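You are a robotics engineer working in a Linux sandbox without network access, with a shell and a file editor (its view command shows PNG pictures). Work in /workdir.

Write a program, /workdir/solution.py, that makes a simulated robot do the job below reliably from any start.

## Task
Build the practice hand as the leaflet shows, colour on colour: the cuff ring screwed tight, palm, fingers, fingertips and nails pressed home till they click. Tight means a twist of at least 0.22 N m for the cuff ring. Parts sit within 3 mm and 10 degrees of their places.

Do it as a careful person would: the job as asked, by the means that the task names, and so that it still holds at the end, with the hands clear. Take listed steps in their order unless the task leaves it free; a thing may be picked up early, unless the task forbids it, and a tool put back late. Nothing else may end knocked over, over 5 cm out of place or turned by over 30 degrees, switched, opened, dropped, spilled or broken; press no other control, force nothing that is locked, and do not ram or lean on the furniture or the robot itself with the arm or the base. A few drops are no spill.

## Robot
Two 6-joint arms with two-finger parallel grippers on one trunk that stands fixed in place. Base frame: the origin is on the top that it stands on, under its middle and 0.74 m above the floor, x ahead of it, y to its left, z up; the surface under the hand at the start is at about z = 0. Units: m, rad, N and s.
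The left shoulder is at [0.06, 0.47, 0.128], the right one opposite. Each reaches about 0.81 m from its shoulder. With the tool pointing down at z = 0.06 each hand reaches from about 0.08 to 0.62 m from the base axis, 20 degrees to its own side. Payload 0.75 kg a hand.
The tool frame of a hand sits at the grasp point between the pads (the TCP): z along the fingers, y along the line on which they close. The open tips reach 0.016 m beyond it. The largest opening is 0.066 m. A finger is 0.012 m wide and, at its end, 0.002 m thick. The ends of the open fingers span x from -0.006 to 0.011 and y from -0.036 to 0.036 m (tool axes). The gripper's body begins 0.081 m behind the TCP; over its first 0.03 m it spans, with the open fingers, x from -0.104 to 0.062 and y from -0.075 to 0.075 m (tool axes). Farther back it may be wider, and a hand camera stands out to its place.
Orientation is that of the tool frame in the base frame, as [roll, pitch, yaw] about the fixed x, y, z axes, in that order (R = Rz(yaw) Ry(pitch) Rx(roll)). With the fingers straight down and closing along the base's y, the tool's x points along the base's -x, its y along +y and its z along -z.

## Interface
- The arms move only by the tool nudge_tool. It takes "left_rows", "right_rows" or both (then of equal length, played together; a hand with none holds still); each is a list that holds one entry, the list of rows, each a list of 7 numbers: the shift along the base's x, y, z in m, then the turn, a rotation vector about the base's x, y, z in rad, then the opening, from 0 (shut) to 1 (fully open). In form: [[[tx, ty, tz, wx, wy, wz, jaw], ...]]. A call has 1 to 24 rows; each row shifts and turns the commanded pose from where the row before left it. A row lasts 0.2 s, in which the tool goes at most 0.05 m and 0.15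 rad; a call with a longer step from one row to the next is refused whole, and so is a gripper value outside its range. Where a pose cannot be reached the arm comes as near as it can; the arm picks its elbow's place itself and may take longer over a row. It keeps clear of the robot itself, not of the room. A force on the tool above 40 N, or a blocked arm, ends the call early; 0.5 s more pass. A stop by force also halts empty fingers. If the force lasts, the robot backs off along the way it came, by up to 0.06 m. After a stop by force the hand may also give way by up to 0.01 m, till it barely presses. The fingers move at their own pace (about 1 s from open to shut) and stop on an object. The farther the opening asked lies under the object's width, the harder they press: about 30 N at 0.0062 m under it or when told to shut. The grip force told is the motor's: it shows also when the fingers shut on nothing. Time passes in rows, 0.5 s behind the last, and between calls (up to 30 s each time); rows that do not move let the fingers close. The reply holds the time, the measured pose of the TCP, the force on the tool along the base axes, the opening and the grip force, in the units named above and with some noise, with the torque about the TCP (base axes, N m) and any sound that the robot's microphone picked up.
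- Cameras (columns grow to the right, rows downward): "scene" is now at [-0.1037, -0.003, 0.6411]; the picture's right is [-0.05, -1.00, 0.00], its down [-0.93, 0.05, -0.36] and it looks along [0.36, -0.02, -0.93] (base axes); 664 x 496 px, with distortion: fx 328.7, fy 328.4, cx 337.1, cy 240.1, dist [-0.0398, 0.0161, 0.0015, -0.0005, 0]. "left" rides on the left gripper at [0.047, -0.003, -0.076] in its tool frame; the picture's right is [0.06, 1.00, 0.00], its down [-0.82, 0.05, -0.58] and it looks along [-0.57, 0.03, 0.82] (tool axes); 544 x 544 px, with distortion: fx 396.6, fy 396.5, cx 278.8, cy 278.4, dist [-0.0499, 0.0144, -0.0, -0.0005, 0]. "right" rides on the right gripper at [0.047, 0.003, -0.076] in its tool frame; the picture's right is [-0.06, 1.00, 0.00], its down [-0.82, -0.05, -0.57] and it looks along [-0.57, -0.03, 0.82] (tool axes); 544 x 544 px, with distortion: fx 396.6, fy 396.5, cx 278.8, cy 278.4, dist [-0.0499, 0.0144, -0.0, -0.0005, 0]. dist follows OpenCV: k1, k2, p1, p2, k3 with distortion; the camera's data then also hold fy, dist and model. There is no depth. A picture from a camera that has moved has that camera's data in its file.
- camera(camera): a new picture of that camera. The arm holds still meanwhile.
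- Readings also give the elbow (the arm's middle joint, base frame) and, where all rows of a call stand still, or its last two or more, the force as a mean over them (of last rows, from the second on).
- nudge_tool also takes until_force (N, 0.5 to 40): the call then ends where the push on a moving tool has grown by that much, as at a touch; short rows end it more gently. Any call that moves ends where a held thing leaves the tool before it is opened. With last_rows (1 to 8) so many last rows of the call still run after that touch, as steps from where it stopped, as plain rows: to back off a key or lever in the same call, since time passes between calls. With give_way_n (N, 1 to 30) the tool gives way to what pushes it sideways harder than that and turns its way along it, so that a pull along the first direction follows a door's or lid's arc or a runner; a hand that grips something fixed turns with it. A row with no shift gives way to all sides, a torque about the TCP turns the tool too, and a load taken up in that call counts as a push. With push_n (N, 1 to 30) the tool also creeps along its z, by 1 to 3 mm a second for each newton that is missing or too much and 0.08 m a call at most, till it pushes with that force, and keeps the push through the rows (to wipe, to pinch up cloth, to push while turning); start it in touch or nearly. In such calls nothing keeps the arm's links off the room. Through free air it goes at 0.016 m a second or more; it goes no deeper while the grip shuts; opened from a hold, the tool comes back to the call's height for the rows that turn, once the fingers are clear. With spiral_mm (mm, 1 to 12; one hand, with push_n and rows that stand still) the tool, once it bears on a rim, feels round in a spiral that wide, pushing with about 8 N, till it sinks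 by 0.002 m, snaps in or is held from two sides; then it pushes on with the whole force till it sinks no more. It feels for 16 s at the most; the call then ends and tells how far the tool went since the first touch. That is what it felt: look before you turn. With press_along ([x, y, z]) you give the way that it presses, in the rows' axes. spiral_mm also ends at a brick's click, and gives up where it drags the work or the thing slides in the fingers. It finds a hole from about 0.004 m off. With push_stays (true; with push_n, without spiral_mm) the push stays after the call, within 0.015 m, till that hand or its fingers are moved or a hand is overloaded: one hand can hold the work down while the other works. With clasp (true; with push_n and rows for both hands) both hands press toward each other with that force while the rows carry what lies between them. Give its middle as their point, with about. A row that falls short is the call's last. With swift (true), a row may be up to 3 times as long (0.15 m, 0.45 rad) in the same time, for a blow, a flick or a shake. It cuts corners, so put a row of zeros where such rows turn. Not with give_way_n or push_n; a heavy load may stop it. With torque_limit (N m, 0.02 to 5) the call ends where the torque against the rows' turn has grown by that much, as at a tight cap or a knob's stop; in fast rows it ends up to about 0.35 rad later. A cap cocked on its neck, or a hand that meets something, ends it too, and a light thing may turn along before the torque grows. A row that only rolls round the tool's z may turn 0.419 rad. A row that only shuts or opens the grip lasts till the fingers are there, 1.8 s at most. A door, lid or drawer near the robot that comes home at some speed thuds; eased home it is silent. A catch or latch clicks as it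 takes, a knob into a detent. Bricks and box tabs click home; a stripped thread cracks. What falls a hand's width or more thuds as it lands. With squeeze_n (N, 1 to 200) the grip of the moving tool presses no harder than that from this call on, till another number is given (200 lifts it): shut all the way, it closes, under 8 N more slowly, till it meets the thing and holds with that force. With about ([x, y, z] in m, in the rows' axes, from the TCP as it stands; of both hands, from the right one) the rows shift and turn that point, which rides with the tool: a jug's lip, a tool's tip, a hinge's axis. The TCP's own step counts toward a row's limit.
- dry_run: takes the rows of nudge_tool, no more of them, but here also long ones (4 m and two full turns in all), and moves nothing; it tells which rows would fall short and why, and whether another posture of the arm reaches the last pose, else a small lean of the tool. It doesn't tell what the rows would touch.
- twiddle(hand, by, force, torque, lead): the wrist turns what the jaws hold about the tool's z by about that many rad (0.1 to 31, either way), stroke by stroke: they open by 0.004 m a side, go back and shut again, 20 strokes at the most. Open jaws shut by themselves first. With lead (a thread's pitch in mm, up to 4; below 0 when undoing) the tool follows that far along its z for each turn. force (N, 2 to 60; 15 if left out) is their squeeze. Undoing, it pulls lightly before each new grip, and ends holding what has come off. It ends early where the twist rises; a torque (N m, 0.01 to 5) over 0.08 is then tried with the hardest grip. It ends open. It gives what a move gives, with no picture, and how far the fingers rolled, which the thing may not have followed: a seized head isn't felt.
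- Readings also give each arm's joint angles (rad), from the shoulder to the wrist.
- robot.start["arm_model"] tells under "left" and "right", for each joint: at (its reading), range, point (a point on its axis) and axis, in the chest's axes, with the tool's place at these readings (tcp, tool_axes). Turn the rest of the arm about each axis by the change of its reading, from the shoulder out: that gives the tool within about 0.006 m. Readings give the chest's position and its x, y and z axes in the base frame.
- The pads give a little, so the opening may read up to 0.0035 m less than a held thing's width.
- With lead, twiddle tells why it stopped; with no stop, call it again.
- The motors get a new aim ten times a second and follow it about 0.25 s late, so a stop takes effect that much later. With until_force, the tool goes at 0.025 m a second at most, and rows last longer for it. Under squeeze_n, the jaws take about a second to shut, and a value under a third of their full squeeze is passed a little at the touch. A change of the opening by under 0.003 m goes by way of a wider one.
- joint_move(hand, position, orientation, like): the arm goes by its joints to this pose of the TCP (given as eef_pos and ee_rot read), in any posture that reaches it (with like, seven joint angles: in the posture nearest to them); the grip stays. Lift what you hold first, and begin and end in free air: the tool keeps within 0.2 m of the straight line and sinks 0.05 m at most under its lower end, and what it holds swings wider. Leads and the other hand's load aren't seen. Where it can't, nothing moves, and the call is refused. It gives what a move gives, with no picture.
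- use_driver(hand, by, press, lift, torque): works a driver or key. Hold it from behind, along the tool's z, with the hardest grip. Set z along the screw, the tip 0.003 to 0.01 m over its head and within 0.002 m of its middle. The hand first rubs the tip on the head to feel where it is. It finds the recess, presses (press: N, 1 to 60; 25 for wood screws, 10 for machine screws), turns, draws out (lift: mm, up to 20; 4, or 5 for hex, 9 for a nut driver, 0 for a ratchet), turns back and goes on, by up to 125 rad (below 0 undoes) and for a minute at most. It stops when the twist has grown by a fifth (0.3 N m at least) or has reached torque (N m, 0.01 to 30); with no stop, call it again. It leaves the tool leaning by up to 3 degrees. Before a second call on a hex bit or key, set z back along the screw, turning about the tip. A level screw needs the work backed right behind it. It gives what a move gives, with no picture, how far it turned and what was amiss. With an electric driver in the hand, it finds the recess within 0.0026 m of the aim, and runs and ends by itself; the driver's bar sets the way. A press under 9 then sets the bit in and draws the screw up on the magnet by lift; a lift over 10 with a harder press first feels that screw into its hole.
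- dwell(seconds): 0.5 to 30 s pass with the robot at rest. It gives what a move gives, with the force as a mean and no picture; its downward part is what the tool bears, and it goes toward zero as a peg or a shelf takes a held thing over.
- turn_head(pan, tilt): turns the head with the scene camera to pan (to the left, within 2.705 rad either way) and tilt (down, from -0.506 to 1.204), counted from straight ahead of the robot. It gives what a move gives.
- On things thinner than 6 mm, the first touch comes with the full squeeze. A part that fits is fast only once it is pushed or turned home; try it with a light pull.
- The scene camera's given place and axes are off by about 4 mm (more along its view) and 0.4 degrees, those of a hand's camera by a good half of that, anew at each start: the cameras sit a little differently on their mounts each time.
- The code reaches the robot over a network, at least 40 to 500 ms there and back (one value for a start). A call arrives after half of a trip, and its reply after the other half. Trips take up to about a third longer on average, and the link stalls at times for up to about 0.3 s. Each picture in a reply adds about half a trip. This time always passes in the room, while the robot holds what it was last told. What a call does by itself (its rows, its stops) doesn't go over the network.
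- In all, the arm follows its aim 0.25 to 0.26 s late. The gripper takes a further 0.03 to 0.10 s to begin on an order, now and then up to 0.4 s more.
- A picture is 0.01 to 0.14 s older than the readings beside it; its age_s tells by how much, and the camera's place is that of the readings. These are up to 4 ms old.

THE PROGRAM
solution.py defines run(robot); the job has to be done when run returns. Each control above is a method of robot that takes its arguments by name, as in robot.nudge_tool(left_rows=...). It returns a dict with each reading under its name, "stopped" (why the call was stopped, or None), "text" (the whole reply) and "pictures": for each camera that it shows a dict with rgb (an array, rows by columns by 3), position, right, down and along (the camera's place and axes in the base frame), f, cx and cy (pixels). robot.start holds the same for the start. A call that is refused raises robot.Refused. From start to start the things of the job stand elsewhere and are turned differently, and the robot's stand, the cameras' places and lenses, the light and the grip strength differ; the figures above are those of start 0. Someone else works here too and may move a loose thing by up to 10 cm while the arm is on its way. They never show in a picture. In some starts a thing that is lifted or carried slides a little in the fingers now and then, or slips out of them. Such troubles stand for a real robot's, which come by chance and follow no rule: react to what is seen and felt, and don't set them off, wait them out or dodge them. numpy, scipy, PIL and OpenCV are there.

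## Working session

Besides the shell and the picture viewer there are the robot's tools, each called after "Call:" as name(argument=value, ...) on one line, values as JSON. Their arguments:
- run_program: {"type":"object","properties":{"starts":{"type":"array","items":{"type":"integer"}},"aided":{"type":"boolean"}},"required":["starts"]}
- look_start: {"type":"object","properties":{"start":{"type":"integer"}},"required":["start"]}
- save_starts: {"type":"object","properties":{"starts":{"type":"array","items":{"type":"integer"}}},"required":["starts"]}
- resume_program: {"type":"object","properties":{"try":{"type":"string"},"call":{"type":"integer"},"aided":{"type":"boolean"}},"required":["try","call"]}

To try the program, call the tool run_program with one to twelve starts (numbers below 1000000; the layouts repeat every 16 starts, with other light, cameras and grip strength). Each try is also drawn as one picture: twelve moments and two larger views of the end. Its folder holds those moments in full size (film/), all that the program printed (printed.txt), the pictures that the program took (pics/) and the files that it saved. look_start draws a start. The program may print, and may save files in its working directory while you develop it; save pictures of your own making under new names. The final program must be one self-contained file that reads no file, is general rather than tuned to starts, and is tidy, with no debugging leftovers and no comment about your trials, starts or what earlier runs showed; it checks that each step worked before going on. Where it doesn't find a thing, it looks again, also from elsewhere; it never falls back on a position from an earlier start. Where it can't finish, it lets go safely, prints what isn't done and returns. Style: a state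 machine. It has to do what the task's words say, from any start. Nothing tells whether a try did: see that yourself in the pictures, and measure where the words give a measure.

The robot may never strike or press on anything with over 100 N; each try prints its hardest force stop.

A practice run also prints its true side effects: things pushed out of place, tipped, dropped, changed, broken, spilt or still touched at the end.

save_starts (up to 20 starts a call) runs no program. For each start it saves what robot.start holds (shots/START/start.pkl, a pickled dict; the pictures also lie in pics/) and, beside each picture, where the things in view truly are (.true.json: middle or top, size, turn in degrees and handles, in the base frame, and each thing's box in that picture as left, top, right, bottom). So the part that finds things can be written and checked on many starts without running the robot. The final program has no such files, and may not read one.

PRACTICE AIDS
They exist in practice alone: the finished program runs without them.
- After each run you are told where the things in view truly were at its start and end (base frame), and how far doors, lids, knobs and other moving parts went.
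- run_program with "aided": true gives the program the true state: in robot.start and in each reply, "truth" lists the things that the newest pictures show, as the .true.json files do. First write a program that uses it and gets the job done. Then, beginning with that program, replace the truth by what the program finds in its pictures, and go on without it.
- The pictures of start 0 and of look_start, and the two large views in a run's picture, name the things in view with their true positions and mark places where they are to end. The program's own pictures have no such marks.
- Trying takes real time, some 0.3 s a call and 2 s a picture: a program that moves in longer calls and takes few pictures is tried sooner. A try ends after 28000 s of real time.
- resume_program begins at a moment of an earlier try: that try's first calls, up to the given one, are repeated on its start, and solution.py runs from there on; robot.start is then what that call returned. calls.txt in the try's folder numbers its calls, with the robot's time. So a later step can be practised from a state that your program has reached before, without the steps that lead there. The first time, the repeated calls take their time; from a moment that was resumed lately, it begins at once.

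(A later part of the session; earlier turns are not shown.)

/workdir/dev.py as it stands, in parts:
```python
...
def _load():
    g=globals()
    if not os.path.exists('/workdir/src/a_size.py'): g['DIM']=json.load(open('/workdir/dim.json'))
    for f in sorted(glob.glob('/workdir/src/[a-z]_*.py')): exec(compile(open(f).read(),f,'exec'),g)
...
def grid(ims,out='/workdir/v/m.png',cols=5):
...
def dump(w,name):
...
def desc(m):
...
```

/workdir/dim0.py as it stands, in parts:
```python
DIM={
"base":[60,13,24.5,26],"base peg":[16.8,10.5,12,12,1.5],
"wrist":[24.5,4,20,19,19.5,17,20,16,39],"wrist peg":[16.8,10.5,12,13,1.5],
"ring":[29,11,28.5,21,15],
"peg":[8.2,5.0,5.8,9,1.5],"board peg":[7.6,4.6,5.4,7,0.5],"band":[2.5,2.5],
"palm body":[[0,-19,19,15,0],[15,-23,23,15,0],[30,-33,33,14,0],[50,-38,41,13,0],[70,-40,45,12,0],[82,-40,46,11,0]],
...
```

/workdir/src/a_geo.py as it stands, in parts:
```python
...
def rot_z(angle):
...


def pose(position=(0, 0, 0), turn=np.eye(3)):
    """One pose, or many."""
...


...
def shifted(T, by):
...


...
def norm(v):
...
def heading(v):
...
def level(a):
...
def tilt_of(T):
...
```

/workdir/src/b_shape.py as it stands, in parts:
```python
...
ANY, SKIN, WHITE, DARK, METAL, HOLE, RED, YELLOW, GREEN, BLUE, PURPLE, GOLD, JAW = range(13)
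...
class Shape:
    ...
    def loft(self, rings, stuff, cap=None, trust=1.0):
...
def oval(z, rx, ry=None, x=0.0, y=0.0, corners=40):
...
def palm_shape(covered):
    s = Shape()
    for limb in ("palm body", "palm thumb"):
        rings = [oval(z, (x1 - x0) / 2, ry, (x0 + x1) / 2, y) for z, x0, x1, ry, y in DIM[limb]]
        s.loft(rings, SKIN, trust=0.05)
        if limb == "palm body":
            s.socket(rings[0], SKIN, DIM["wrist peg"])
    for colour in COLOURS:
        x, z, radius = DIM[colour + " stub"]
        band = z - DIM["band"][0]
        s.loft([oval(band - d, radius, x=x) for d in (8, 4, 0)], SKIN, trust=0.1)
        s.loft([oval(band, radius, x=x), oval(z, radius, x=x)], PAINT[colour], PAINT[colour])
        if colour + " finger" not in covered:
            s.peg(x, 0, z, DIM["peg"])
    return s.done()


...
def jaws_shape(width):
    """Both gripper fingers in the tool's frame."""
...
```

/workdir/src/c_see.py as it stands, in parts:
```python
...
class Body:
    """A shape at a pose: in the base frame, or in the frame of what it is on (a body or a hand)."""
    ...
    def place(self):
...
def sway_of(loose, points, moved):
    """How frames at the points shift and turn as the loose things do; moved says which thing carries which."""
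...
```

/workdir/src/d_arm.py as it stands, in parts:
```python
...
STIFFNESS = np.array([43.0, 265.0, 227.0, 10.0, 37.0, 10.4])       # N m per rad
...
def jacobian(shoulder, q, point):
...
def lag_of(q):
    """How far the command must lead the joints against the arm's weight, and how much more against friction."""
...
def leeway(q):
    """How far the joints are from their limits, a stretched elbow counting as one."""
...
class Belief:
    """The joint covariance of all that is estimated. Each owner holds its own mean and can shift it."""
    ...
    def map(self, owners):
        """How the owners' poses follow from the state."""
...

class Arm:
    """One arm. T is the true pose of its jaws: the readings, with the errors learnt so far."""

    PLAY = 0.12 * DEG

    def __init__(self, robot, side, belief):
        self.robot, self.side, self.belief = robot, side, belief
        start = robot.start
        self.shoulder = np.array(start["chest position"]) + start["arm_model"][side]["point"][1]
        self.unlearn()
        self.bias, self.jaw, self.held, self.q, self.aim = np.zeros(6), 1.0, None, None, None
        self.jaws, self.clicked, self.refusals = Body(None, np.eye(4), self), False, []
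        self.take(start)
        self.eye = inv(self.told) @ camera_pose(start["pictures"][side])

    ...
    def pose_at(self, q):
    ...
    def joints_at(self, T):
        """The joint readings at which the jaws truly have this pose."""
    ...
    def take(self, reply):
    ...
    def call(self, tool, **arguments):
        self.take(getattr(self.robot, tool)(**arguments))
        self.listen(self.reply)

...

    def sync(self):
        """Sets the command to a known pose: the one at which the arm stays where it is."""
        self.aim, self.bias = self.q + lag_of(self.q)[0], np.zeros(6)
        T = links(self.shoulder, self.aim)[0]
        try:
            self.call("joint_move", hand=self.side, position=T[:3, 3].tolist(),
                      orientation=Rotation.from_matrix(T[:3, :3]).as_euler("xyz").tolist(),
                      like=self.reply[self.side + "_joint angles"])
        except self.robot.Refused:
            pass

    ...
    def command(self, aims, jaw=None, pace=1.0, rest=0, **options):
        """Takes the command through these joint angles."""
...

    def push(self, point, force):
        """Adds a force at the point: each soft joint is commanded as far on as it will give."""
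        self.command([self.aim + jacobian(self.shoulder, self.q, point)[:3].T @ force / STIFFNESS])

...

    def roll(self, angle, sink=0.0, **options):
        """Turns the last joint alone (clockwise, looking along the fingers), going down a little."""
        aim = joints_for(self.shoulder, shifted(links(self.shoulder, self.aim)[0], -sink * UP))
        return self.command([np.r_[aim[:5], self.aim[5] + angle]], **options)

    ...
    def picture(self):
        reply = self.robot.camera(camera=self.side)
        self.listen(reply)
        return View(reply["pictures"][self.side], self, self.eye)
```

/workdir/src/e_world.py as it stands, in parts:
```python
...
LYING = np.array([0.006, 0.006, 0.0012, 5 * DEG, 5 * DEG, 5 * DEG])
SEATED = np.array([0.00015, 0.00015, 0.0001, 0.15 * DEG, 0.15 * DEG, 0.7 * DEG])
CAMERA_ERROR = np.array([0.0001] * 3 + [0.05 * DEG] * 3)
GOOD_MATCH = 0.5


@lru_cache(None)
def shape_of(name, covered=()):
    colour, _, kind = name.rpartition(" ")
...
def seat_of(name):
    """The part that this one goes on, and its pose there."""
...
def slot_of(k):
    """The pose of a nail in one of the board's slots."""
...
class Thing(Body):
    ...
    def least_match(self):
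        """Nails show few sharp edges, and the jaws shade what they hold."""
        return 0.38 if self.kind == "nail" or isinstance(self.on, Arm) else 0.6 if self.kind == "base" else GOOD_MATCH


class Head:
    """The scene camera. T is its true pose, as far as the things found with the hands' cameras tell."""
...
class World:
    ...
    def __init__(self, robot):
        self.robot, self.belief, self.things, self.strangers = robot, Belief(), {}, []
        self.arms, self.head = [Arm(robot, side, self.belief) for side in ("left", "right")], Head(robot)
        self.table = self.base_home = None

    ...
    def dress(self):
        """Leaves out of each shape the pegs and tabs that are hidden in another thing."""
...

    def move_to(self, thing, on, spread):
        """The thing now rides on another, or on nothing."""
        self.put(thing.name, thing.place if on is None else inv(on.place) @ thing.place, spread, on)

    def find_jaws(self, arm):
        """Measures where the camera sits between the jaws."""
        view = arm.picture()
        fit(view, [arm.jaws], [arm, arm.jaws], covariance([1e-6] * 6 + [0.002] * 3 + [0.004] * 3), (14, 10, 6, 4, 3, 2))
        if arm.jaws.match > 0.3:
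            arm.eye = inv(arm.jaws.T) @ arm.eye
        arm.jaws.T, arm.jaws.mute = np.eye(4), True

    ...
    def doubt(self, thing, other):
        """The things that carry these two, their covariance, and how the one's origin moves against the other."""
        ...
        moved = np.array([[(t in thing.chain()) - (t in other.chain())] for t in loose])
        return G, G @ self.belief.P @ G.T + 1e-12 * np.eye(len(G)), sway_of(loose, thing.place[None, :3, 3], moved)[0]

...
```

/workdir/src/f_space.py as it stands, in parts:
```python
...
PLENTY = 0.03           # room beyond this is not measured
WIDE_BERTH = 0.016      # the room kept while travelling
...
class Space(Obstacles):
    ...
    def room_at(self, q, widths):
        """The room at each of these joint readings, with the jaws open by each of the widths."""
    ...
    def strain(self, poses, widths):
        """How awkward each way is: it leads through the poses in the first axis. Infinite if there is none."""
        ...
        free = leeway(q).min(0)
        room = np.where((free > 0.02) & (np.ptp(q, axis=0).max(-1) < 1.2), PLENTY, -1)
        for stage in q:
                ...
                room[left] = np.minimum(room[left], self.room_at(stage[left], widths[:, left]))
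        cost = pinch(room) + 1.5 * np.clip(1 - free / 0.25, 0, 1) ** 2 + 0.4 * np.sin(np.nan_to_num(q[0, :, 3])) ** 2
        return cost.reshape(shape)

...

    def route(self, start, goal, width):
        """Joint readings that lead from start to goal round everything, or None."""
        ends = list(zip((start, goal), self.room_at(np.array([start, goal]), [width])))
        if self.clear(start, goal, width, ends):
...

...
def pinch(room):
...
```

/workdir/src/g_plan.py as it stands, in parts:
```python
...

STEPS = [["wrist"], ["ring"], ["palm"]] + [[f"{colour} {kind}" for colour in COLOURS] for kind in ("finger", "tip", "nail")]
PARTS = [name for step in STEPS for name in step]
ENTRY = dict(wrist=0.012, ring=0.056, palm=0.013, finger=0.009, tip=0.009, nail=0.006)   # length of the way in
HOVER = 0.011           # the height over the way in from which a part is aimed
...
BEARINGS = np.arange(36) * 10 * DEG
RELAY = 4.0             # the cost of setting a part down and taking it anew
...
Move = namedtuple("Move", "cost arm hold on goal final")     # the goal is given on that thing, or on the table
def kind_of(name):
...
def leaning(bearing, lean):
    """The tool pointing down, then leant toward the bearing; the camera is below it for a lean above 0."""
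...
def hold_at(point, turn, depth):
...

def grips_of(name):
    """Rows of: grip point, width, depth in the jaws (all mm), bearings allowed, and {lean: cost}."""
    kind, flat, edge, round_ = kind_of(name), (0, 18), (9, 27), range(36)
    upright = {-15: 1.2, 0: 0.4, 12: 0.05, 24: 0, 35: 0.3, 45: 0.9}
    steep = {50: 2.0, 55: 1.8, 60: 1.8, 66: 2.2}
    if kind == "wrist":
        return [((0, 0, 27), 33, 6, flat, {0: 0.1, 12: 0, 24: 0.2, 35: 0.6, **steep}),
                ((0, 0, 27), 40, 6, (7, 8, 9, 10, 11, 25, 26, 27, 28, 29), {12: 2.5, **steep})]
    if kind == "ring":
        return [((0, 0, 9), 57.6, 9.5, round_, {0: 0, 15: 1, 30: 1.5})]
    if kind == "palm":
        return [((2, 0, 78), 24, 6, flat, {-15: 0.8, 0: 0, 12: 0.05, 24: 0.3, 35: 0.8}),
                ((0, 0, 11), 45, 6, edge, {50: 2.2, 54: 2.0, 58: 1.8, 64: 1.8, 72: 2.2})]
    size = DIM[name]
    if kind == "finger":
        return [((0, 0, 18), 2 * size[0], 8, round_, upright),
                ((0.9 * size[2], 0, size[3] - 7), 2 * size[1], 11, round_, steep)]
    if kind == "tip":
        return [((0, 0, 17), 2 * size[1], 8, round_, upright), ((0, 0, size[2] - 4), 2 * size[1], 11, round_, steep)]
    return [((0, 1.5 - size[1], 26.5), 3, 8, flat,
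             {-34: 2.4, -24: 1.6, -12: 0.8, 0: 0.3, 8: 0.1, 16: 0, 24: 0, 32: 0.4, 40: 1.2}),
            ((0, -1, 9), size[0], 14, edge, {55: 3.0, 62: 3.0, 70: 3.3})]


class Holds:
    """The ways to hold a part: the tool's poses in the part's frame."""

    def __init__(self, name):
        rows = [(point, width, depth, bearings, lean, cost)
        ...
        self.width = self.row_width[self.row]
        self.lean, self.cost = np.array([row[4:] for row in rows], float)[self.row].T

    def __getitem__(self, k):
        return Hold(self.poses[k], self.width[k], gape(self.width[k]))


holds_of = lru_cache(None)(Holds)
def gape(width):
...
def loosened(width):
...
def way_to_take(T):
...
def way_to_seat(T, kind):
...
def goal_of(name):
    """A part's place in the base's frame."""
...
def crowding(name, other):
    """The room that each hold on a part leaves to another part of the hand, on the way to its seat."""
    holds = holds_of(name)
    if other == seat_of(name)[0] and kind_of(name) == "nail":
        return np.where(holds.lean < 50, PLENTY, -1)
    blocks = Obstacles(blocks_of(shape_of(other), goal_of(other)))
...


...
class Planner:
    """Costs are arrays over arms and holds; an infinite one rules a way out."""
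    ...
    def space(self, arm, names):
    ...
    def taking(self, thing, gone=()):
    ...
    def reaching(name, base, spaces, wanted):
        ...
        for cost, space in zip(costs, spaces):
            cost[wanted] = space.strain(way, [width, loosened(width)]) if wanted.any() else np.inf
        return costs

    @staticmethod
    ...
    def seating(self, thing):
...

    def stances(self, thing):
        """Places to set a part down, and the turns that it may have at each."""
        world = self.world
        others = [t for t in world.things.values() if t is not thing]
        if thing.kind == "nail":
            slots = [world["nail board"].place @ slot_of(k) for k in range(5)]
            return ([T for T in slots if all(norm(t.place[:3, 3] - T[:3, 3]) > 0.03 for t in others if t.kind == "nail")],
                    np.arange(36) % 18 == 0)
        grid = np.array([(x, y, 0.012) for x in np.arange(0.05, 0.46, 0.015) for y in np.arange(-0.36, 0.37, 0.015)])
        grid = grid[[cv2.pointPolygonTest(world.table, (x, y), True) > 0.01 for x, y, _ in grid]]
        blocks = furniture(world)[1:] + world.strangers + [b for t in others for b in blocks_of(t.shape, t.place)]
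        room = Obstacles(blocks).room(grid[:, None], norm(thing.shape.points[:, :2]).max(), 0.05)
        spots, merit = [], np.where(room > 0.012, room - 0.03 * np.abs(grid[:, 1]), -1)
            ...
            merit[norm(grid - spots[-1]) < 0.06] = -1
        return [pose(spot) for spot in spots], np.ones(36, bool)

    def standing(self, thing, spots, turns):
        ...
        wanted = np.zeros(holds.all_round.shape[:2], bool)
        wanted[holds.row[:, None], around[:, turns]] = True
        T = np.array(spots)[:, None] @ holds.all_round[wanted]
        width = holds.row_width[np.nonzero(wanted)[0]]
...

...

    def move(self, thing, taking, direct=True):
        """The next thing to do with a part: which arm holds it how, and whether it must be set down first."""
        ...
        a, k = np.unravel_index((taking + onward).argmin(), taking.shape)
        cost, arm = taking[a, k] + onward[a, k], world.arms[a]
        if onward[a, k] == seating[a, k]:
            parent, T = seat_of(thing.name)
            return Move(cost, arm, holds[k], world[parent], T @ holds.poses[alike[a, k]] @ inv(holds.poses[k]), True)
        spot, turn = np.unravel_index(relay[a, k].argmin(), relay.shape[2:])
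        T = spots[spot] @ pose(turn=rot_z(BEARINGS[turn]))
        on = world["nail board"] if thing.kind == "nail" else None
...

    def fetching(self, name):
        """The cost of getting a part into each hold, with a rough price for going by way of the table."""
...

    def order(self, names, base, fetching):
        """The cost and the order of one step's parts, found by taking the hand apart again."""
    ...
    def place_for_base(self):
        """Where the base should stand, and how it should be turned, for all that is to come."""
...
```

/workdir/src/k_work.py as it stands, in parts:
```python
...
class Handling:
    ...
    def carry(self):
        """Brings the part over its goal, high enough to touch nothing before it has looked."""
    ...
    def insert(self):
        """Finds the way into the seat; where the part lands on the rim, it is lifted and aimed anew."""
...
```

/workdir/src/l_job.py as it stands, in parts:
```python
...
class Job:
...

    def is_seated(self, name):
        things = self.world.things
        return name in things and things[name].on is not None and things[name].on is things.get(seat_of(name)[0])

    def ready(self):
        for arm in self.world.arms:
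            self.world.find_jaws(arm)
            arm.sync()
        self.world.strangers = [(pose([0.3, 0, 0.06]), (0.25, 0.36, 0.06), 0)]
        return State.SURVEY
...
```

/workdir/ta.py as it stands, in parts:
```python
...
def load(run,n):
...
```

View /workdir/v/m.png

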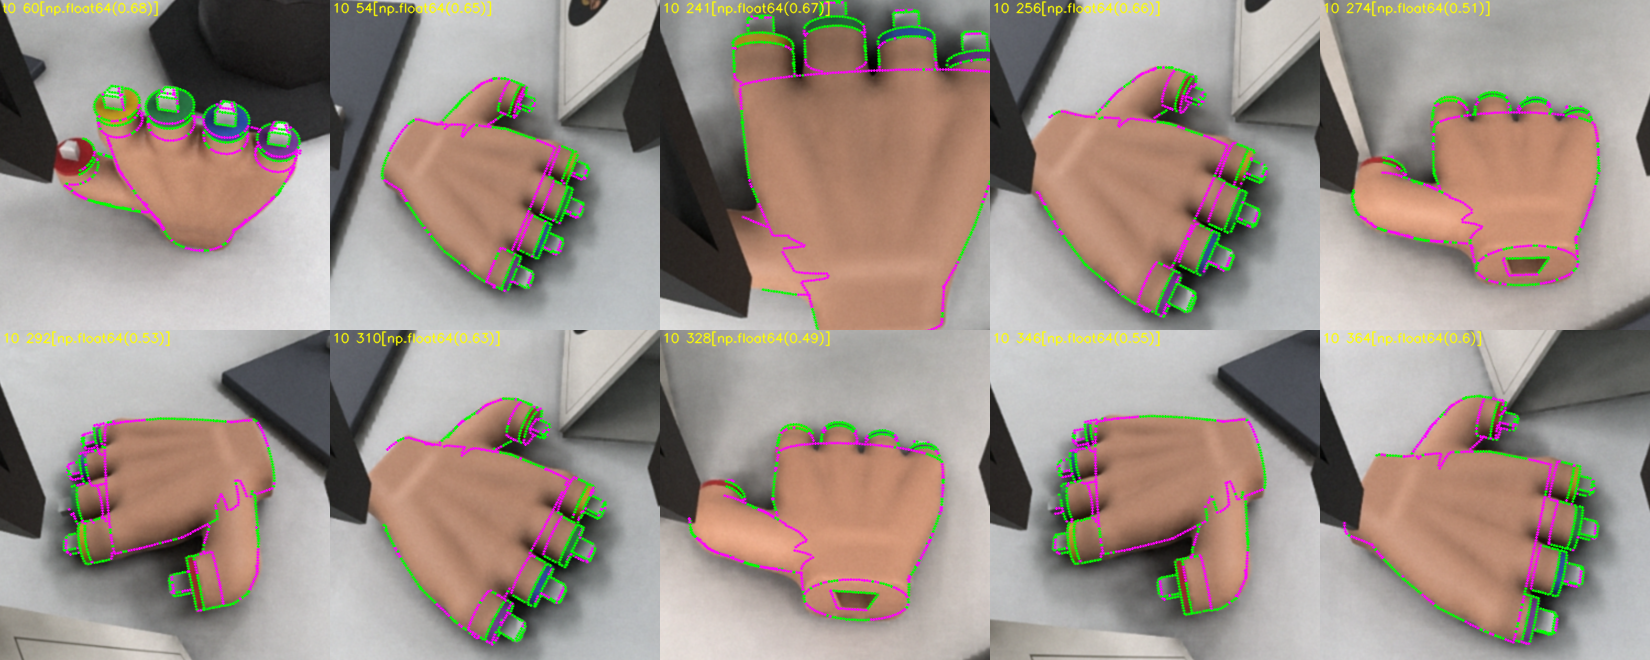

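```bash
cd /workdir; python3 - <<'E'
import json
D=json.load(open('dim.json')); N=json.load(open('v/dim_new.json'))
D['palm body']=[[round(x,1) for x in r[:4]] for r in N['palm body']]; D['palm thumb']=[[round(x,1) for x in r[:4]] for r in N['palm thumb']]
json.dump(D,open('dim.json','w'))
p='src/b_shape.py'; s=open(p).read()
s=s.replace('(x0 + x1) / 2, y) for z, x0, x1, ry, y in DIM[limb]]','(x0 + x1) / 2) for z, x0, x1, ry in DIM[limb]]').replace('s.loft(rings, SKIN, trust=0.05)','s.loft(rings, SKIN, trust=0.08)')
open(p,'w').write(s)
E
cat > t.py <<'E'
from dev import *
tab=np.array(DIM['palm thumb']); P=np.concatenate([oval(z,(x1-x0)/2,ry,(x0+x1)/2,corners=90) for z in np.arange(11.7,42,.5) for x0,x1,ry in [[np.interp(z,tab[:,0],tab[:,k]) for k in(1,2,3)]]])*MM
P=P[P[:,0]<-.0245]
def clear(T,w):
    s=jaws_shape(w); X=carry(inv(T),P); return min((X@e[:,:3].T+e[:,3]).max(1).min() for a,b in zip(s.start,s.end) for e in [ConvexHull(s.points[a:b]).equations])*1e3
for z in (4,6):
  for depth in (9,12):
    print('z',z,'depth',depth,end=' ')
    for lean in (50,58,65,72,80):
        T=hold_at(np.array([.7,0,z])*MM,leaning(90*DEG,lean*DEG),depth*MM)
        print('| L%d %.1f %.1f %.1f'%(lean,clear(T,.044),clear(T,.066),min(clear(shifted(T,np.array([0,-1,0])*d),.066) for d in (.004,.008,.012))),end=' ')
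    print()
E
python3 t.py
```

```text
z 4 depth 9 | L50 -4.1 -5.4 -3.4 | L58 -4.1 -4.1 -1.7 | L65 -2.9 -2.9 -0.2 | L72 -1.5 -1.3 1.1 | L80 -0.6 0.3 2.0 
z 4 depth 12 | L50 -4.0 -3.9 -2.5 | L58 -3.4 -3.5 -0.7 | L65 -1.9 -2.0 0.8 | L72 -0.5 -0.3 2.0 | L80 0.4 1.1 2.9 
z 6 depth 9 | L50 -4.0 -5.1 -3.9 | L58 -4.2 -4.2 -2.8 | L65 -3.7 -3.9 -1.6 | L72 -2.9 -2.7 -0.5 | L80 -2.2 -1.3 0.4 
z 6 depth 12 | L50 -4.1 -3.9 -3.3 | L58 -3.6 -3.9 -1.9 | L65 -3.1 -3.2 -0.6 | L72 -2.0 -1.8 0.5 | L80 -1.3 -0.5 1.3 
```

```bash
cd /workdir; cat runs/*/log.txt runs/*/printed.txt 2>/dev/null | grep -o "heard: [a-z ,;()0-9]*" | sed 's/ stops so.*//' | sort | uniq -c; grep -n "RESPIN\|red tip" runs/031_start5/log.txt | sed -n '1,200p' | grep -E "RESPIN|lift|TRUE|APPROACH" | cut -c1-120 | tail -12; cat tp.py | head -30
```

```text
      2 heard: pop
     49 heard: snap
      2 heard: snap stopped in row 2 (right hand)
      3 heard: thud
4:  RESPIN 9 base [   0.01   -0.07   -0.05    0.06    0.07 -157.62]
578:#809 APPROACH the red tip r 4.4 L55 b70
586:  RESPIN 826 red tip [ -0.1   -0.12   0.04   0.62   1.06 133.41]
657:    let_go TRUE red tip [-215.0, 62.0, -140.0, 170.0] tilt 0
659:#932 APPROACH the red tip r 1.2 L12 b0
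663:  RESPIN 935 red tip [  -0.21   -0.06    0.42   -0.07    0.24 -113.86]
666:#935 APPROACH the red tip r 1.6 L24 b340
687:    let_go TRUE red tip [-1.0, 2.0, 1.0, -2.0] tilt 0
from dev import *
import dev
def loadw(f):
    w,n,tr=pickle.load(open(f,'rb'))
    for a in w.arms:
        a.refusals=getattr(a,'refusals',[]); a.q=PARKED.copy(); a.T=a.pose_at(a.q)
    w.dress()
    return w
def desc(m):
    R=m.hold.pose[:3,:3]; return '%s %.1f L%d b%d%s'%(m.arm.side[0],m.cost,round(np.arccos(-R[2,2])/DEG)*(1 if R[2,0]<1e-6 else -1),round(heading(-R[:,1])/DEG+90)%360,'' if m.final else ' ->(%.2f,%.2f)'%tuple(m.goal[:2,3]))
if __name__=='__main__':
  for f in sorted(glob.glob('runs/02[68]*/world.pkl')):
   if sys.argv[1:] and f.split('start')[1].split('/')[0] not in sys.argv[1:]: continue
   for dev.SLIDE in (0,1000):
    w=loadw(f); P=Planner(w); t0=time.time()
    total,B=P.place_for_base(); print('==',f[5:17],'total %.1f'%total,'base',w['base'].place[:2,3],round(heading(w['base'].place[:3,0])/DEG),'->',B[:2,3],round(heading(B[:3,0])/DEG),'%.0fs'%(time.time()-t0),end=' ')
    w['base'].T=B; out=[]; tot=0
    for step in STEPS:
        left=list(step); t0=time.time()
        while left:
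            name=P.order(left,B,{n:P.fetching(n) for n in left})[1][0]; t=w[name]
            for k in range(4):
                m=P.move(t,P.taking(t)); tot+=m.cost*(k==0)
                if m.cost>2.5 or k: out.append(name+':'+desc(m))
                if m.final or not np.isfinite(m.cost): break
                w.put(name,m.goal,STANDING,m.on)
            p,T=seat_of(name); w.put(name,T,SEATED,w[p]); left.remove(name)
    print('sum %.1f'%tot); print('    ',' | '.join(out),flush=True)
```

```bash
cd /workdir; cat > t.py <<'E'
from ta import *
job,w=load('runs/031_start9',int(sorted(glob.glob('runs/031_start9/cp_*'))[-1][-8:-4])); P=Planner(w); t=w['red nail']; H=holds_of('red nail')
print(w['base'].place[:3,3],heading(w['base'].place[:3,0])/DEG, 'goal',job.base_goal[:3,3],heading(job.base_goal[:3,0])/DEG)
print('lean',H.lean,'\nbear',H.bearing); print('take',P.taking(t)); print('seat',P.seating(t))
T=w['base'].place@goal_of('red nail')@H.poses
for a in w.arms:
    sp=P.space(a,['red nail','red tip']); 
    print(a.side,'leeway',np.array([leeway(a.joints_at(x)) for x in way_to_seat(T,'nail')]).min(0)); print('room',np.array([sp.room_at(np.nan_to_num(a.joints_at(x)),[H.width,loosened(H.width)]) for x in way_to_seat(T,'nail')]).min(0)*1e3)
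E
python3 t.py
```

```text
[ 0.19 -0.   -0.  ] -136.4924747173301 goal [ 0.19 -0.   -0.  ] -130.13465214768942
lean [-34. -34. -24. -24. -12. -12.   0.   0.   8.   8.  16.  16.  24.  24.  32.  32.  40.  40.  55.  55.  62.  62.  70.  70.] 
bear [ 0 18  0 18  0 18  0 18  0 18  0 18  0 18  0 18  0 18  9 27  9 27  9 27]
take [[  inf   inf   inf   inf   inf   inf   inf   inf   inf   inf   inf   inf   inf   inf   inf   inf   inf   inf   inf   inf   inf   inf   inf   inf]
 [ 2.74  2.48  1.8   1.68  0.89  0.86  0.34  0.34  0.15  0.17  0.07  0.12  0.08  0.21  0.48  0.72  1.29  1.61  4.58  4.33  4.66   inf 15.14   inf]]
seat [[ inf 0.25  inf 0.17  inf 0.11 8.1  8.2  0.81  inf 0.18  inf 0.18  inf 0.24  inf 0.3   inf  inf  inf  inf  inf  inf  inf]
 [ inf  inf  inf  inf  inf  inf  inf  inf  inf  inf  inf  inf  inf  inf  inf  inf  inf  inf  inf  inf  inf  inf  inf  inf]]
left leeway [ 0.17  0.69  0.26  0.65  0.37  0.58  0.48  0.48  0.55  0.41  0.61  0.33  0.66  0.25  0.69  0.18  0.71  0.11  0.35 -9.    0.36 -9.    0.45 -9.  ]
room [ -7.95  13.79  -7.19  14.51  -4.71  15.21  -1.41  -1.44   4.17  -9.3   12.21  -9.63  14.42 -17.32  13.83 -17.75  13.39 -12.08   6.77  30.     7.3   30.     7.87  30.  ]
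right leeway [ 0.56 -9.    0.44 -9.    0.09 -9.   -9.   -9.   -9.   -9.   -9.    0.23 -9.    0.5  -9.    0.7  -9.    0.73 -9.    0.68 -9.    0.68 -9.    0.66]
room [ -7.95  30.    -7.15  30.    -4.9   30.    30.    30.    30.    -9.47  30.    -9.62  30.   -17.29  30.   -17.72  30.   -12.05  30.    -2.57  30.    -0.77  30.     0.4 ]
```

```bash
cd /workdir; cat > tp.py <<'E'
"""offline planner test on saved worlds"""
from dev import *
import dev
def worlds():
    W={}
    for f in sorted(glob.glob('runs/02[68]*/world.pkl')): W[int(f.split('start')[1].split('/')[0])%16]=f
    for r in sorted(glob.glob('runs/0[3-9]*')):
        c=sorted(glob.glob(r+'/cp_*'))
        if c and int(c[0][-8:-4])<200: W[int(r.split('start')[1])%16]=c[0]
    return W
def loadw(f):
    w=pickle.load(open(f,'rb'))[0]; w=getattr(w,'world',w)
    for a in w.arms: a.refusals=[]; a.q=PARKED.copy(); a.T=a.pose_at(a.q)
    if w.base_home is None: w.base_home=w['base'].place[:3,3]
    w.dress(); return w
if __name__=='__main__':
  W=worlds()
  for k in map(int,sys.argv[1:]):
    if k not in W: continue
    w=loadw(W[k]); P=Planner(w); t0=time.time(); B=P.place_for_base()
    print('==',k,'base',w['base'].place[:2,3],round(heading(w['base'].place[:3,0])/DEG),'->',B[:2,3],round(heading(B[:3,0])/DEG),'%.0fs'%(time.time()-t0),end=' ')
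    w['base'].T=B; out=[]; tot=0
    for step in STEPS:
        left=[n for n in step if n in w.things]
        while left:
            name=P.order(left,B,{n:P.fetching(n) for n in left})[1][0]; t=w[name]
            for k in range(4):
                m=P.move(t,P.taking(t)); tot+=m.cost*(k==0)
                if m.cost>2.5 or k: out.append(name+':'+desc(m))
                if m.final or not np.isfinite(m.cost): break
                w.put(name,m.goal,STANDING,m.on)
            p,T=seat_of(name); w.put(name,T,SEATED,w[p]); left.remove(name)
    print('sum %.1f'%tot); print('    ',' | '.join(out),flush=True)
E
cat > t.py <<'E'
from tp import *
W=worlds()
for k in map(int,sys.argv[1:]):
    w=loadw(W[k]); P=Planner(w); F={n:P.fetching(n) for n in PARTS}; now=w['base'].place; t0=time.time()
    c=np.array([[P.order(s,pose(now[:3,3],rot_z(a*DEG)),F)[0] for s in STEPS[3:]] for a in range(-180,180,10)])
    print('%2d'%k,now[:2,3],'nb',w['nail board'].place[:2,3],'%.0fs'%(time.time()-t0)); print('   n',' '.join('%2d'%min(x,99) for x in c[:,2])); print('   f',' '.join('%2d'%min(x,99) for x in c[:,0]+c[:,1]),flush=True)
E
(python3 t.py 0 1 2 3 5 7 > v/a.txt & python3 t.py 9 10 11 12 13 > v/b.txt; wait); cat v/a.txt v/b.txt
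```

```text
 0 [ 0.16 -0.01] nb [ 0.27 -0.23] 28s
   n  3  3  5  5  5 44 44 44 44  5  5  4  4  4  2  2  1  2  1  1  1  1  1  2  2  2  2  2  2  2  2  2  2  2  4  6
   f 10 10 11 10 10 10 10 10 10 10 10 10 10 10 10 10 10 10 10 10 10 10 11 11 11 11 11 11 11 11 11 11 11 11 11 11
 1 [0.25 0.  ] nb [ 0.2  -0.28] 19s
   n 99 60 56 55 55 54 54 54 54 54 55 55 55 56 19 25 56 13 13 13 12 12 11 11 11 11 12 13 13 13 13 16 26 69 99 99
   f 10 10 10 11 10 10 10 10 10 10 10 10 10 10 11 11 11 11 11 11 11 10 10 10 10 10 12 12 12 11 11 12 12 11 10 10
 2 [0.13 0.05] nb [0.13 0.26] 24s
   n  1  1  1  1  1  1  1  1  1  1  1  1  1  1  1  1  1  1  1  1  1  1  2  2  2  2  2  2  2  2  2  2  2  2  2  1
   f 10 10 11 12 12 12 14 15 14 14 14 14 14 14 12 11 11 10  9  9  9  9  8  8  8  8  8  8  8  8  9  9  9  9  9  9
 3 [0.27 0.01] nb [ 0.26 -0.23] 18s
   n 99 17 11  5  4  4  4  4  4  4  4  4  5  5  7 93 93 55 11  8  5  4  4  4  4  4  4  4  5 12 13 18 66 99 99 99
   f 29 29 29 29 28 28 28 28 28 28 26 26 26 26 26 26 26 27 26 28 29 28 28 28 28 28 28 28 28 30 30 29 29 29 29 29
 5 [0.14 0.02] nb [ 0.23 -0.23] 26s
   n 18 10  9  6  6  6  6  6  6  6  6  6  6  6  6  8  8 13  6  4  3  3  3  2  2  2  2  3  3  3  3  4  5  8 19 62
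   f 19 19 19 19 19 18 18 18 18 18 18 18 18 18 18 18 18 20 22 19 19 19 19 19 19 19 19 19 19 19 19 19 19 20 19 19
 7 [0.17 0.02] nb [ 0.34 -0.26] 23s
   n 51 46 45 44 44 44 44 44 44 44 44 44 44 44  5  6  6 90  5  3  3  3  3  2  2  2  2  3  3  3  4  4  5  8 99 99
   f 16 16 16 16 16 16 16 16 16 13 13 12 12 12 12 12 12 12 12 12 12 12 13 14 17 17 17 17 17 19 16 16 17 16 16 16
 9 [ 0.19 -0.  ] nb [ 0.24 -0.22] 26s
   n  7  9  3  3  3  3  3  3  3  3  3  3  3  3  3  2  3  4  2  2  2  2  2  2  2  2  2  2  2  2  2  3  3  6 58 16
   f 12 11 11 11 11 11 11 11 11 11 11 11 11 11 11 11 11 12 12 12 12 12 13 13 12 12 12 13 13 12 12 12 13 13 12 12
10 [0.3  0.01] nb [ 0.23 -0.26] 17s
   n 99 99 99 99 50 50 49 49 50 50 50 50 51 53 96 99 99 16 13 11  6  5  5  5  5  5  5  6 11 12 17 25 99 99 99 99
   f 13 13 14 13 10 10  9  9  9  9  9  9  9  9  9  9  9  9 10 10 11 13 17 16 15 16 15 15 16 16 16 16 16 16 16 15
11 [ 0.21 -0.09] nb [ 0.28 -0.32] 20s
   n  1  1  1  1  1  1  1  1  1  1  1  1  1  1  1  1  1  1  1  1  1  1  1  1  1  1  1  1  1  1  1  1  1  1  1  1
   f 18 20 20 19 14 14 16 14 14 14 14 14 13 14 12 12 12 12 14 15 16 14 14 14 15 15 14 14 14 14 15 15 15 15 16 17
12 [ 0.09 -0.23] nb [ 0.23 -0.27] 15s
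   n  1  1  1  1  1  2  2  2  2  2  2  2  2  1  1  1  1  1  1  1  1  1  1  1  1  1  1  1  1  1  1  1  1  1  1  1
   f 22 22 19 18 16 16 17 17 17 15 15 14 14 16 16 20 26 26 29 28 26 26 27 29 30 29 28 28 28 28 28 28 25 23 22 22
13 [0.23 0.02] nb [ 0.21 -0.24] 22s
   n 58 52 50 50 49 49 49 49 49 49 49 49 49 50 50 53 90 54  6  6  5  5  5  5  5  5  5  5  5  5  6 10 18 66 99 99
   f 12 12 12 12 12 12 12 12 12 12 12 12 12 12 12 12 12 12 12 12 12 13 13 15 17 17 17 17 17 17 17 16 14 13 13 12
```

```bash
cd /workdir; python3 - <<'E'
def edit(p,*pairs):
    s=open(p).read()
    for a,b in pairs:
        assert s.count(a)==1,(p,s.count(a),a[:60])
        s=s.replace(a,b)
    open(p,'w').write(s)
open('ed.py','w').write('''def edit(p,*pairs):
    p='/workdir/'+p; s=open(p).read()
    for a,b in pairs:
        if isinstance(a,tuple):
            i=s.index(a[0]); j=s.index(a[1],i) if a[1] else len(s); s=s[:i]+b+s[j:]; continue
        assert s.count(a)==1,(p,s.count(a),a[:60])
        s=s.replace(a,b)
    open(p,'w').write(s)
''')
from ed import edit
edit('src/d_arm.py',
('''class Arm:
    """One arm.''','''class Ears:
    """Counts the clicks of parts going home and the pops of parts coming loose."""

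    def __init__(self):
        self.clicks = self.pops = 0

    def listen(self, reply):
        for heard in re.findall(r"heard: (.*)", reply["text"]):
            self.clicks += len(re.findall(r"\\b(snap|click)", heard))
            self.pops += len(re.findall(r"\\bpop", heard))
        return reply


class Arm:
    """One arm.'''),
('''    def __init__(self, robot, side, belief):
        self.robot, self.side, self.belief = robot, side, belief
''','''    def __init__(self, robot, side, belief, ears):
        self.robot, self.side, self.belief, self.ears = robot, side, belief, ears
'''),
('self.jaws, self.clicked, self.refusals = Body(None, np.eye(4), self), False, []','self.jaws, self.refusals = Body(None, np.eye(4), self), []'),
(('        self.take(getattr(self.robot, tool)(**arguments))','    def sync'),'''        self.take(self.ears.listen(getattr(self.robot, tool)(**arguments)))

'''),
(('    def push(self, point, force):','    def roll'),'''    def give(self, point, force):
        """How far each soft joint gives under a force at the point."""
        return jacobian(self.shoulder, self.q, point)[:3].T @ force / STIFFNESS

    def push(self, point, force):
        self.command([self.aim + self.give(point, force)])

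    def relax(self, bearing=0.0):
        """Takes all force off the tool, but for so many newtons downward."""
        self.command([self.q + lag_of(self.q)[0] + self.bias + self.give(self.T[:3, 3], -bearing * UP)])

'''),
('''        reply = self.robot.camera(camera=self.side)
        self.listen(reply)
''','''        reply = self.ears.listen(self.robot.camera(camera=self.side))
'''))
edit('src/e_world.py',
('SEATED = np.array([0.00015, 0.00015, 0.0001, 0.15 * DEG, 0.15 * DEG, 0.7 * DEG])','SEATED = np.array([0.0002, 0.0002, 0.0002, 0.3 * DEG, 0.3 * DEG, 1.5 * DEG])'),
('''        self.robot, self.belief, self.things, self.strangers = robot, Belief(), {}, []
        self.arms, self.head = [Arm(robot, side, self.belief) for side in ("left", "right")], Head(robot)
''','''        self.robot, self.belief, self.ears, self.things, self.strangers = robot, Belief(), Ears(), {}, []
        self.arms, self.head = [Arm(robot, side, self.belief, self.ears) for side in ("left", "right")], Head(robot)
'''),
('return 0.38 if self.kind == "nail" or isinstance(self.on, Arm) else','return 0.42 if self.kind == "nail" or isinstance(self.on, Arm) else'),
(('    def move_to(','    def find_jaws'),'''    def is_seated(self, name):
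        return name in self.things and getattr(self[name].on, "name", None) == seat_of(name)[0]

    @property
    def clicks_owed(self):
        """How many of the parts that have been put on are not clicked home, by what was heard."""
        return sum(map(self.is_seated, CLICKING)) - self.ears.clicks + self.ears.pops

'''),
('''GOOD_MATCH = 0.5
''','''GOOD_MATCH = 0.5
STEPS = [["wrist"], ["ring"], ["palm"]] + [[f"{colour} {kind}" for colour in COLOURS] for kind in ("finger", "tip", "nail")]
PARTS = [name for step in STEPS for name in step]
CLICKING = PARTS[2:]
'''),
('sway_of(loose, thing.place[None, :3, 3], moved)[0]','sway_of(loose, thing.place[None, :3, 3], moved)[0]'))
edit('src/f_space.py',
('''        room = np.where((free > 0.02) &''','''        room = np.where((free > -0.02) &'''),
('''        cost = pinch(room) + 1.5 * np.clip(1 - free / 0.25, 0, 1) ** 2 + 0.4 * np.sin(np.nan_to_num(q[0, :, 3])) ** 2
''','''        cost = (pinch(room) + 1.5 * np.clip(1 - free / 0.25, 0, 1) ** 2 + 12 * np.clip(0.75 - free / 0.08, 0, 1)
                + 0.4 * np.sin(np.nan_to_num(q[0, :, 3])) ** 2)
'''),
('''    def route(self, start, goal, width):
        """Joint readings that lead from start to goal round everything, or None."""
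''','''    def way_out(self, q, width):
        """Joint readings along the best straight way from a tight place into the open, never getting tighter."""
        T, far = self.arm.pose_at(q), np.arange(0, 0.1, 0.005)
        ways = np.array([UP, UP - T[:3, 2], -T[:3, 2]] + [UP + 0.4 * level(a) for a in np.arange(6) * 60 * DEG])
        paths = self.arm.joints_at(shifted(T, far[:, None] * (ways / norm(ways)[:, None])[:, None]))
        room = self.room_at(np.nan_to_num(paths).reshape(-1, 6), [width]).reshape(len(ways), -1)
        room = np.minimum(room, 0.75 * WIDE_BERTH)
        fine = (room > room[:, :1] - 0.001) & (leeway(paths) > -0.05) & (np.abs(paths - q).max(-1) < 0.8)
        merit = np.where(np.cumprod(fine, 1), room - 0.03 * far, -1)
        way, end = np.unravel_index(merit.argmax(), merit.shape)
        return list(paths[way, end:0:-5][::-1])

    def route(self, start, goal, width):
        """Joint readings that lead from start to goal round everything, or None."""
        leaving, arriving = self.way_out(start, width), self.way_out(goal, width)[::-1] + [goal]
        between = self.open_route(([start] + leaving)[-1], arriving[0], width)
        return between and leaving + between + arriving[1:]

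    def open_route(self, start, goal, width):
'''))
edit('src/g_plan.py',
(('STEPS = [','ENTRY ='),''),
('nail=0.006)   #','nail=0.0064)  #'),
(('def grips_of(name):','class Holds'),'''def grips_of(name):
    """Rows of: grip point, width, depth in the jaws (all mm), bearings allowed, and {lean: cost}.
    The steep holds are for parts that lie; the square ones only for dragging those into the open."""
    kind, flat, edge, round_ = kind_of(name), (0, 18), (9, 27), range(36)
    upright = {-15: 1.2, 0: 0.4, 12: 0.05, 24: 0, 35: 0.3, 45: 0.9}
    steep, square = {-68: 2.0, -60: 2.2, 50: 2.0, 55: 1.8, 60: 1.8, 66: 2.2}, {-90: 3.0, 78: 3.0, 90: 3.0, 105: 3.3}
    if kind == "wrist":
        return [((0, 0, 27), 33, 6, flat, {0: 0.1, 12: 0, 24: 0.2, 35: 0.6, **steep, **square}),
                ((0, 0, 27), 40, 6, (7, 8, 9, 10, 11, 25, 26, 27, 28, 29), {12: 2.5, **steep, **square})]
    if kind == "ring":
        return [((0, 0, 9), 57.6, 9.5, round_, {0: 0, 15: 1, 30: 1.5})]
    if kind == "palm":
        return [((2, 0, 78), 24, 6, flat, {-15: 0.8, 0: 0, 12: 0.05, 24: 0.3, 35: 0.8}),
                ((-9, -2, 103), 56.4, 11, edge, {**steep, 74: 2.4}),
                ((0.5, 0, 4), 43, 11, edge, {90: 3.0, 105: 3.0})]
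    size = DIM[name]
    if kind == "finger":
        return [((0, 0, 18), 2 * size[0], 8, round_, upright),
                ((0.9 * size[2], 0, size[3] - 7), 2 * size[1], 11, round_, {**steep, **square})]
    if kind == "tip":
        return [((0, 0, 17), 2 * size[1], 8, round_, upright),
                ((0, 0, size[2] - 4), 2 * size[1], 11, round_, {**steep, **square})]
    return [((0, 1.5 - size[1], 26.5), 3, 8, flat,
             {-34: 2.4, -24: 1.6, -12: 0.8, 0: 0.3, 8: 0.1, 16: 0, 24: 0, 32: 0.4, 40: 1.2}),
            ((0, -1.8, 9), size[0], 14, edge, {55: 3.0, 62: 3.0, 70: 3.3, **square})]


'''),
('''        self.lean, self.cost = np.array([row[4:] for row in rows], float)[self.row].T
''','''        self.lean, self.cost = np.array([row[4:] for row in rows], float)[self.row].T
        if kind_of(name) == "finger":       # jaws that close along a finger's bend tilt it
            self.cost = self.cost + 0.6 * np.abs(DIM[name][2] * np.sin(BEARINGS[self.bearing]))
        self.poor_view = np.select([np.abs(self.lean) > 75, self.lean >= 50, self.lean < -50], [np.inf, 4, 1.5], 0)
'''),
('np.where(holds.lean < 50, PLENTY, -1)','np.where(np.abs(holds.lean) < 50, PLENTY, -1)'),
('''        holds = holds_of(name)
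        costs, width = np.full''','''        holds = holds_of(name)
        wanted = wanted & np.isfinite(holds.poor_view)
        costs, width = np.full'''),
('''if wanted.any() else np.inf
        return costs
''','''if wanted.any() else np.inf
        return costs + holds.poor_view
'''),
('''        wanted[holds.row[:, None], around[:, turns]] = True
''','''        usable = np.isfinite(holds.poor_view)
        wanted[holds.row[usable, None], around[usable][:, turns]] = True
'''),
('''    def stances(self, thing):
        """Places to set a part down, and the turns that it may have at each."""
        world = self.world
        others = [t for t in world.things.values() if t is not thing]
        if thing.kind == "nail":
            slots = [world["nail board"].place @ slot_of(k) for k in range(5)]
            return ([T for T in slots if all(norm(t.place[:3, 3] - T[:3, 3]) > 0.03 for t in others if t.kind == "nail")],
                    np.arange(36) % 18 == 0)
''','''    def stances(self, thing):
        """Places to stand a part, and the turns that it may have at each."""
        if thing.kind != "nail":
            return self.free_spots(thing, norm(thing.shape.points[:, :2]).max()), np.ones(36, bool)
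        nails = [t.place[:3, 3] for t in self.world.things.values() if t.kind == "nail" and t is not thing]
        slots = [self.world["nail board"].place @ slot_of(k) for k in range(5)]
        return [T for T in slots if all(norm(nail - T[:3, 3]) > 0.03 for nail in nails)], np.arange(36) % 18 == 0

    def free_spots(self, thing, radius):
        world = self.world
        others = [t for t in world.things.values() if t is not thing]
'''),
('room(grid[:, None], norm(thing.shape.points[:, :2]).max(), 0.05)','room(grid[:, None], radius, 0.05)'),
('''        return [pose(spot) for spot in spots], np.ones(36, bool)
''','''        return [pose(spot) for spot in spots]
'''),
('''    def move(self, thing, taking, direct=True):''','''    def dragging(self, thing, taking, onward):
        """A lying part that no hand can stand up where it is, is first laid down somewhere better."""
        world, holds, middle = self.world, holds_of(thing.name), thing.shape.middle
        spots = self.free_spots(thing, norm(thing.shape.high - middle))[:8]
        if not spots:
            return Move(np.inf, *[None] * 5)
        turns = rot_z(BEARINGS[::3]) @ thing.place[:3, :3]
        lows = (thing.shape.points @ turns[0, 2]).min()
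        lies = np.concatenate([pose(spot[:3, 3] - turns @ middle * (1, 1, 0) - lows * UP, turns) for spot in spots])
        downward = np.flatnonzero((thing.place @ holds.poses)[:, 2, 2] < -np.cos(50 * DEG))
        costs = np.full((2, len(lies), len(holds.poses)), np.inf)
        for cost, arm in zip(costs, world.arms):
            cost[:, downward] = self.space(arm, [thing.name]).strain(
                way_to_take(lies[:, None] @ holds.poses[downward])[::2], [gape(holds.width[downward])])
        costs = RELAY + taking[:, None] + costs + (costs + (holds.cost + onward)[:, None]).min((0, 2))[:, None]
        a, lie, k = np.unravel_index(costs.argmin(), costs.shape)
        return Move(costs.min(), world.arms[a], holds[k], None, lies[lie], False)

    def move(self, thing, taking, direct=True):'''),
('''        cost, arm = taking[a, k] + onward[a, k], world.arms[a]
''','''        cost, arm = taking[a, k] + onward[a, k], world.arms[a]
        if cost > 25 and tilt_of(thing.place) > 1:
            drag = self.dragging(thing, taking, onward)
            if drag.cost < cost:
                return drag
'''),
('''    def fetching(self, name):''','''    def pressing(self, thing):
        """The move that takes hold of a part where it is seated."""
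        holds, costs = holds_of(thing.name), self.seating(thing)
        a, k = np.unravel_index((costs + holds.cost).argmin(), costs.shape)
        return Move(costs[a, k], self.world.arms[a], holds[k], thing.on, seat_of(thing.name)[1], True)

    def fetching(self, name):'''))
E
python3 - <<'E'
import sys; sys.path.insert(0,'/workdir')
from dev import *
# clearance of the peg hold to the palm itself
s=shape_of('palm'); H=holds_of('palm')
P=np.concatenate([oval(z,r,x=x,corners=60) for c in COLOURS for x,z,r in [DIM[c+' stub']] for r in np.linspace(1,r,8)]+[key(DIM['purple stub'][0],0,97,8.4,5.25,6)])*MM
def clear(T,w):
    s=jaws_shape(w); X=carry(inv(T),P); return min((X@e[:,:3].T+e[:,3]).max(1).min() for a,b in zip(s.start,s.end) for e in [ConvexHull(s.points[a:b]).equations])*1e3
for k in range(len(H.poses)):
    if abs(H.width[k]-.0564)<1e-4: print(H.lean[k],H.bearing[k],'%.1f %.1f'%(clear(H.poses[k],.0555),clear(H.poses[k],.066)),end=' | ')
E
```

```text
-68.0 9 0.6 0.7 | -68.0 27 0.6 0.7 | -60.0 9 0.4 0.4 | -60.0 27 0.3 0.5 | 50.0 9 0.3 0.4 | 50.0 27 0.2 0.4 | 55.0 9 0.3 0.3 | 55.0 27 0.3 0.3 | 60.0 9 0.4 0.6 | 60.0 27 0.4 0.5 | 66.0 9 0.6 0.7 | 66.0 27 0.6 0.7 | 74.0 9 1.0 1.0 | 74.0 27 1.0 1.0 | 
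```

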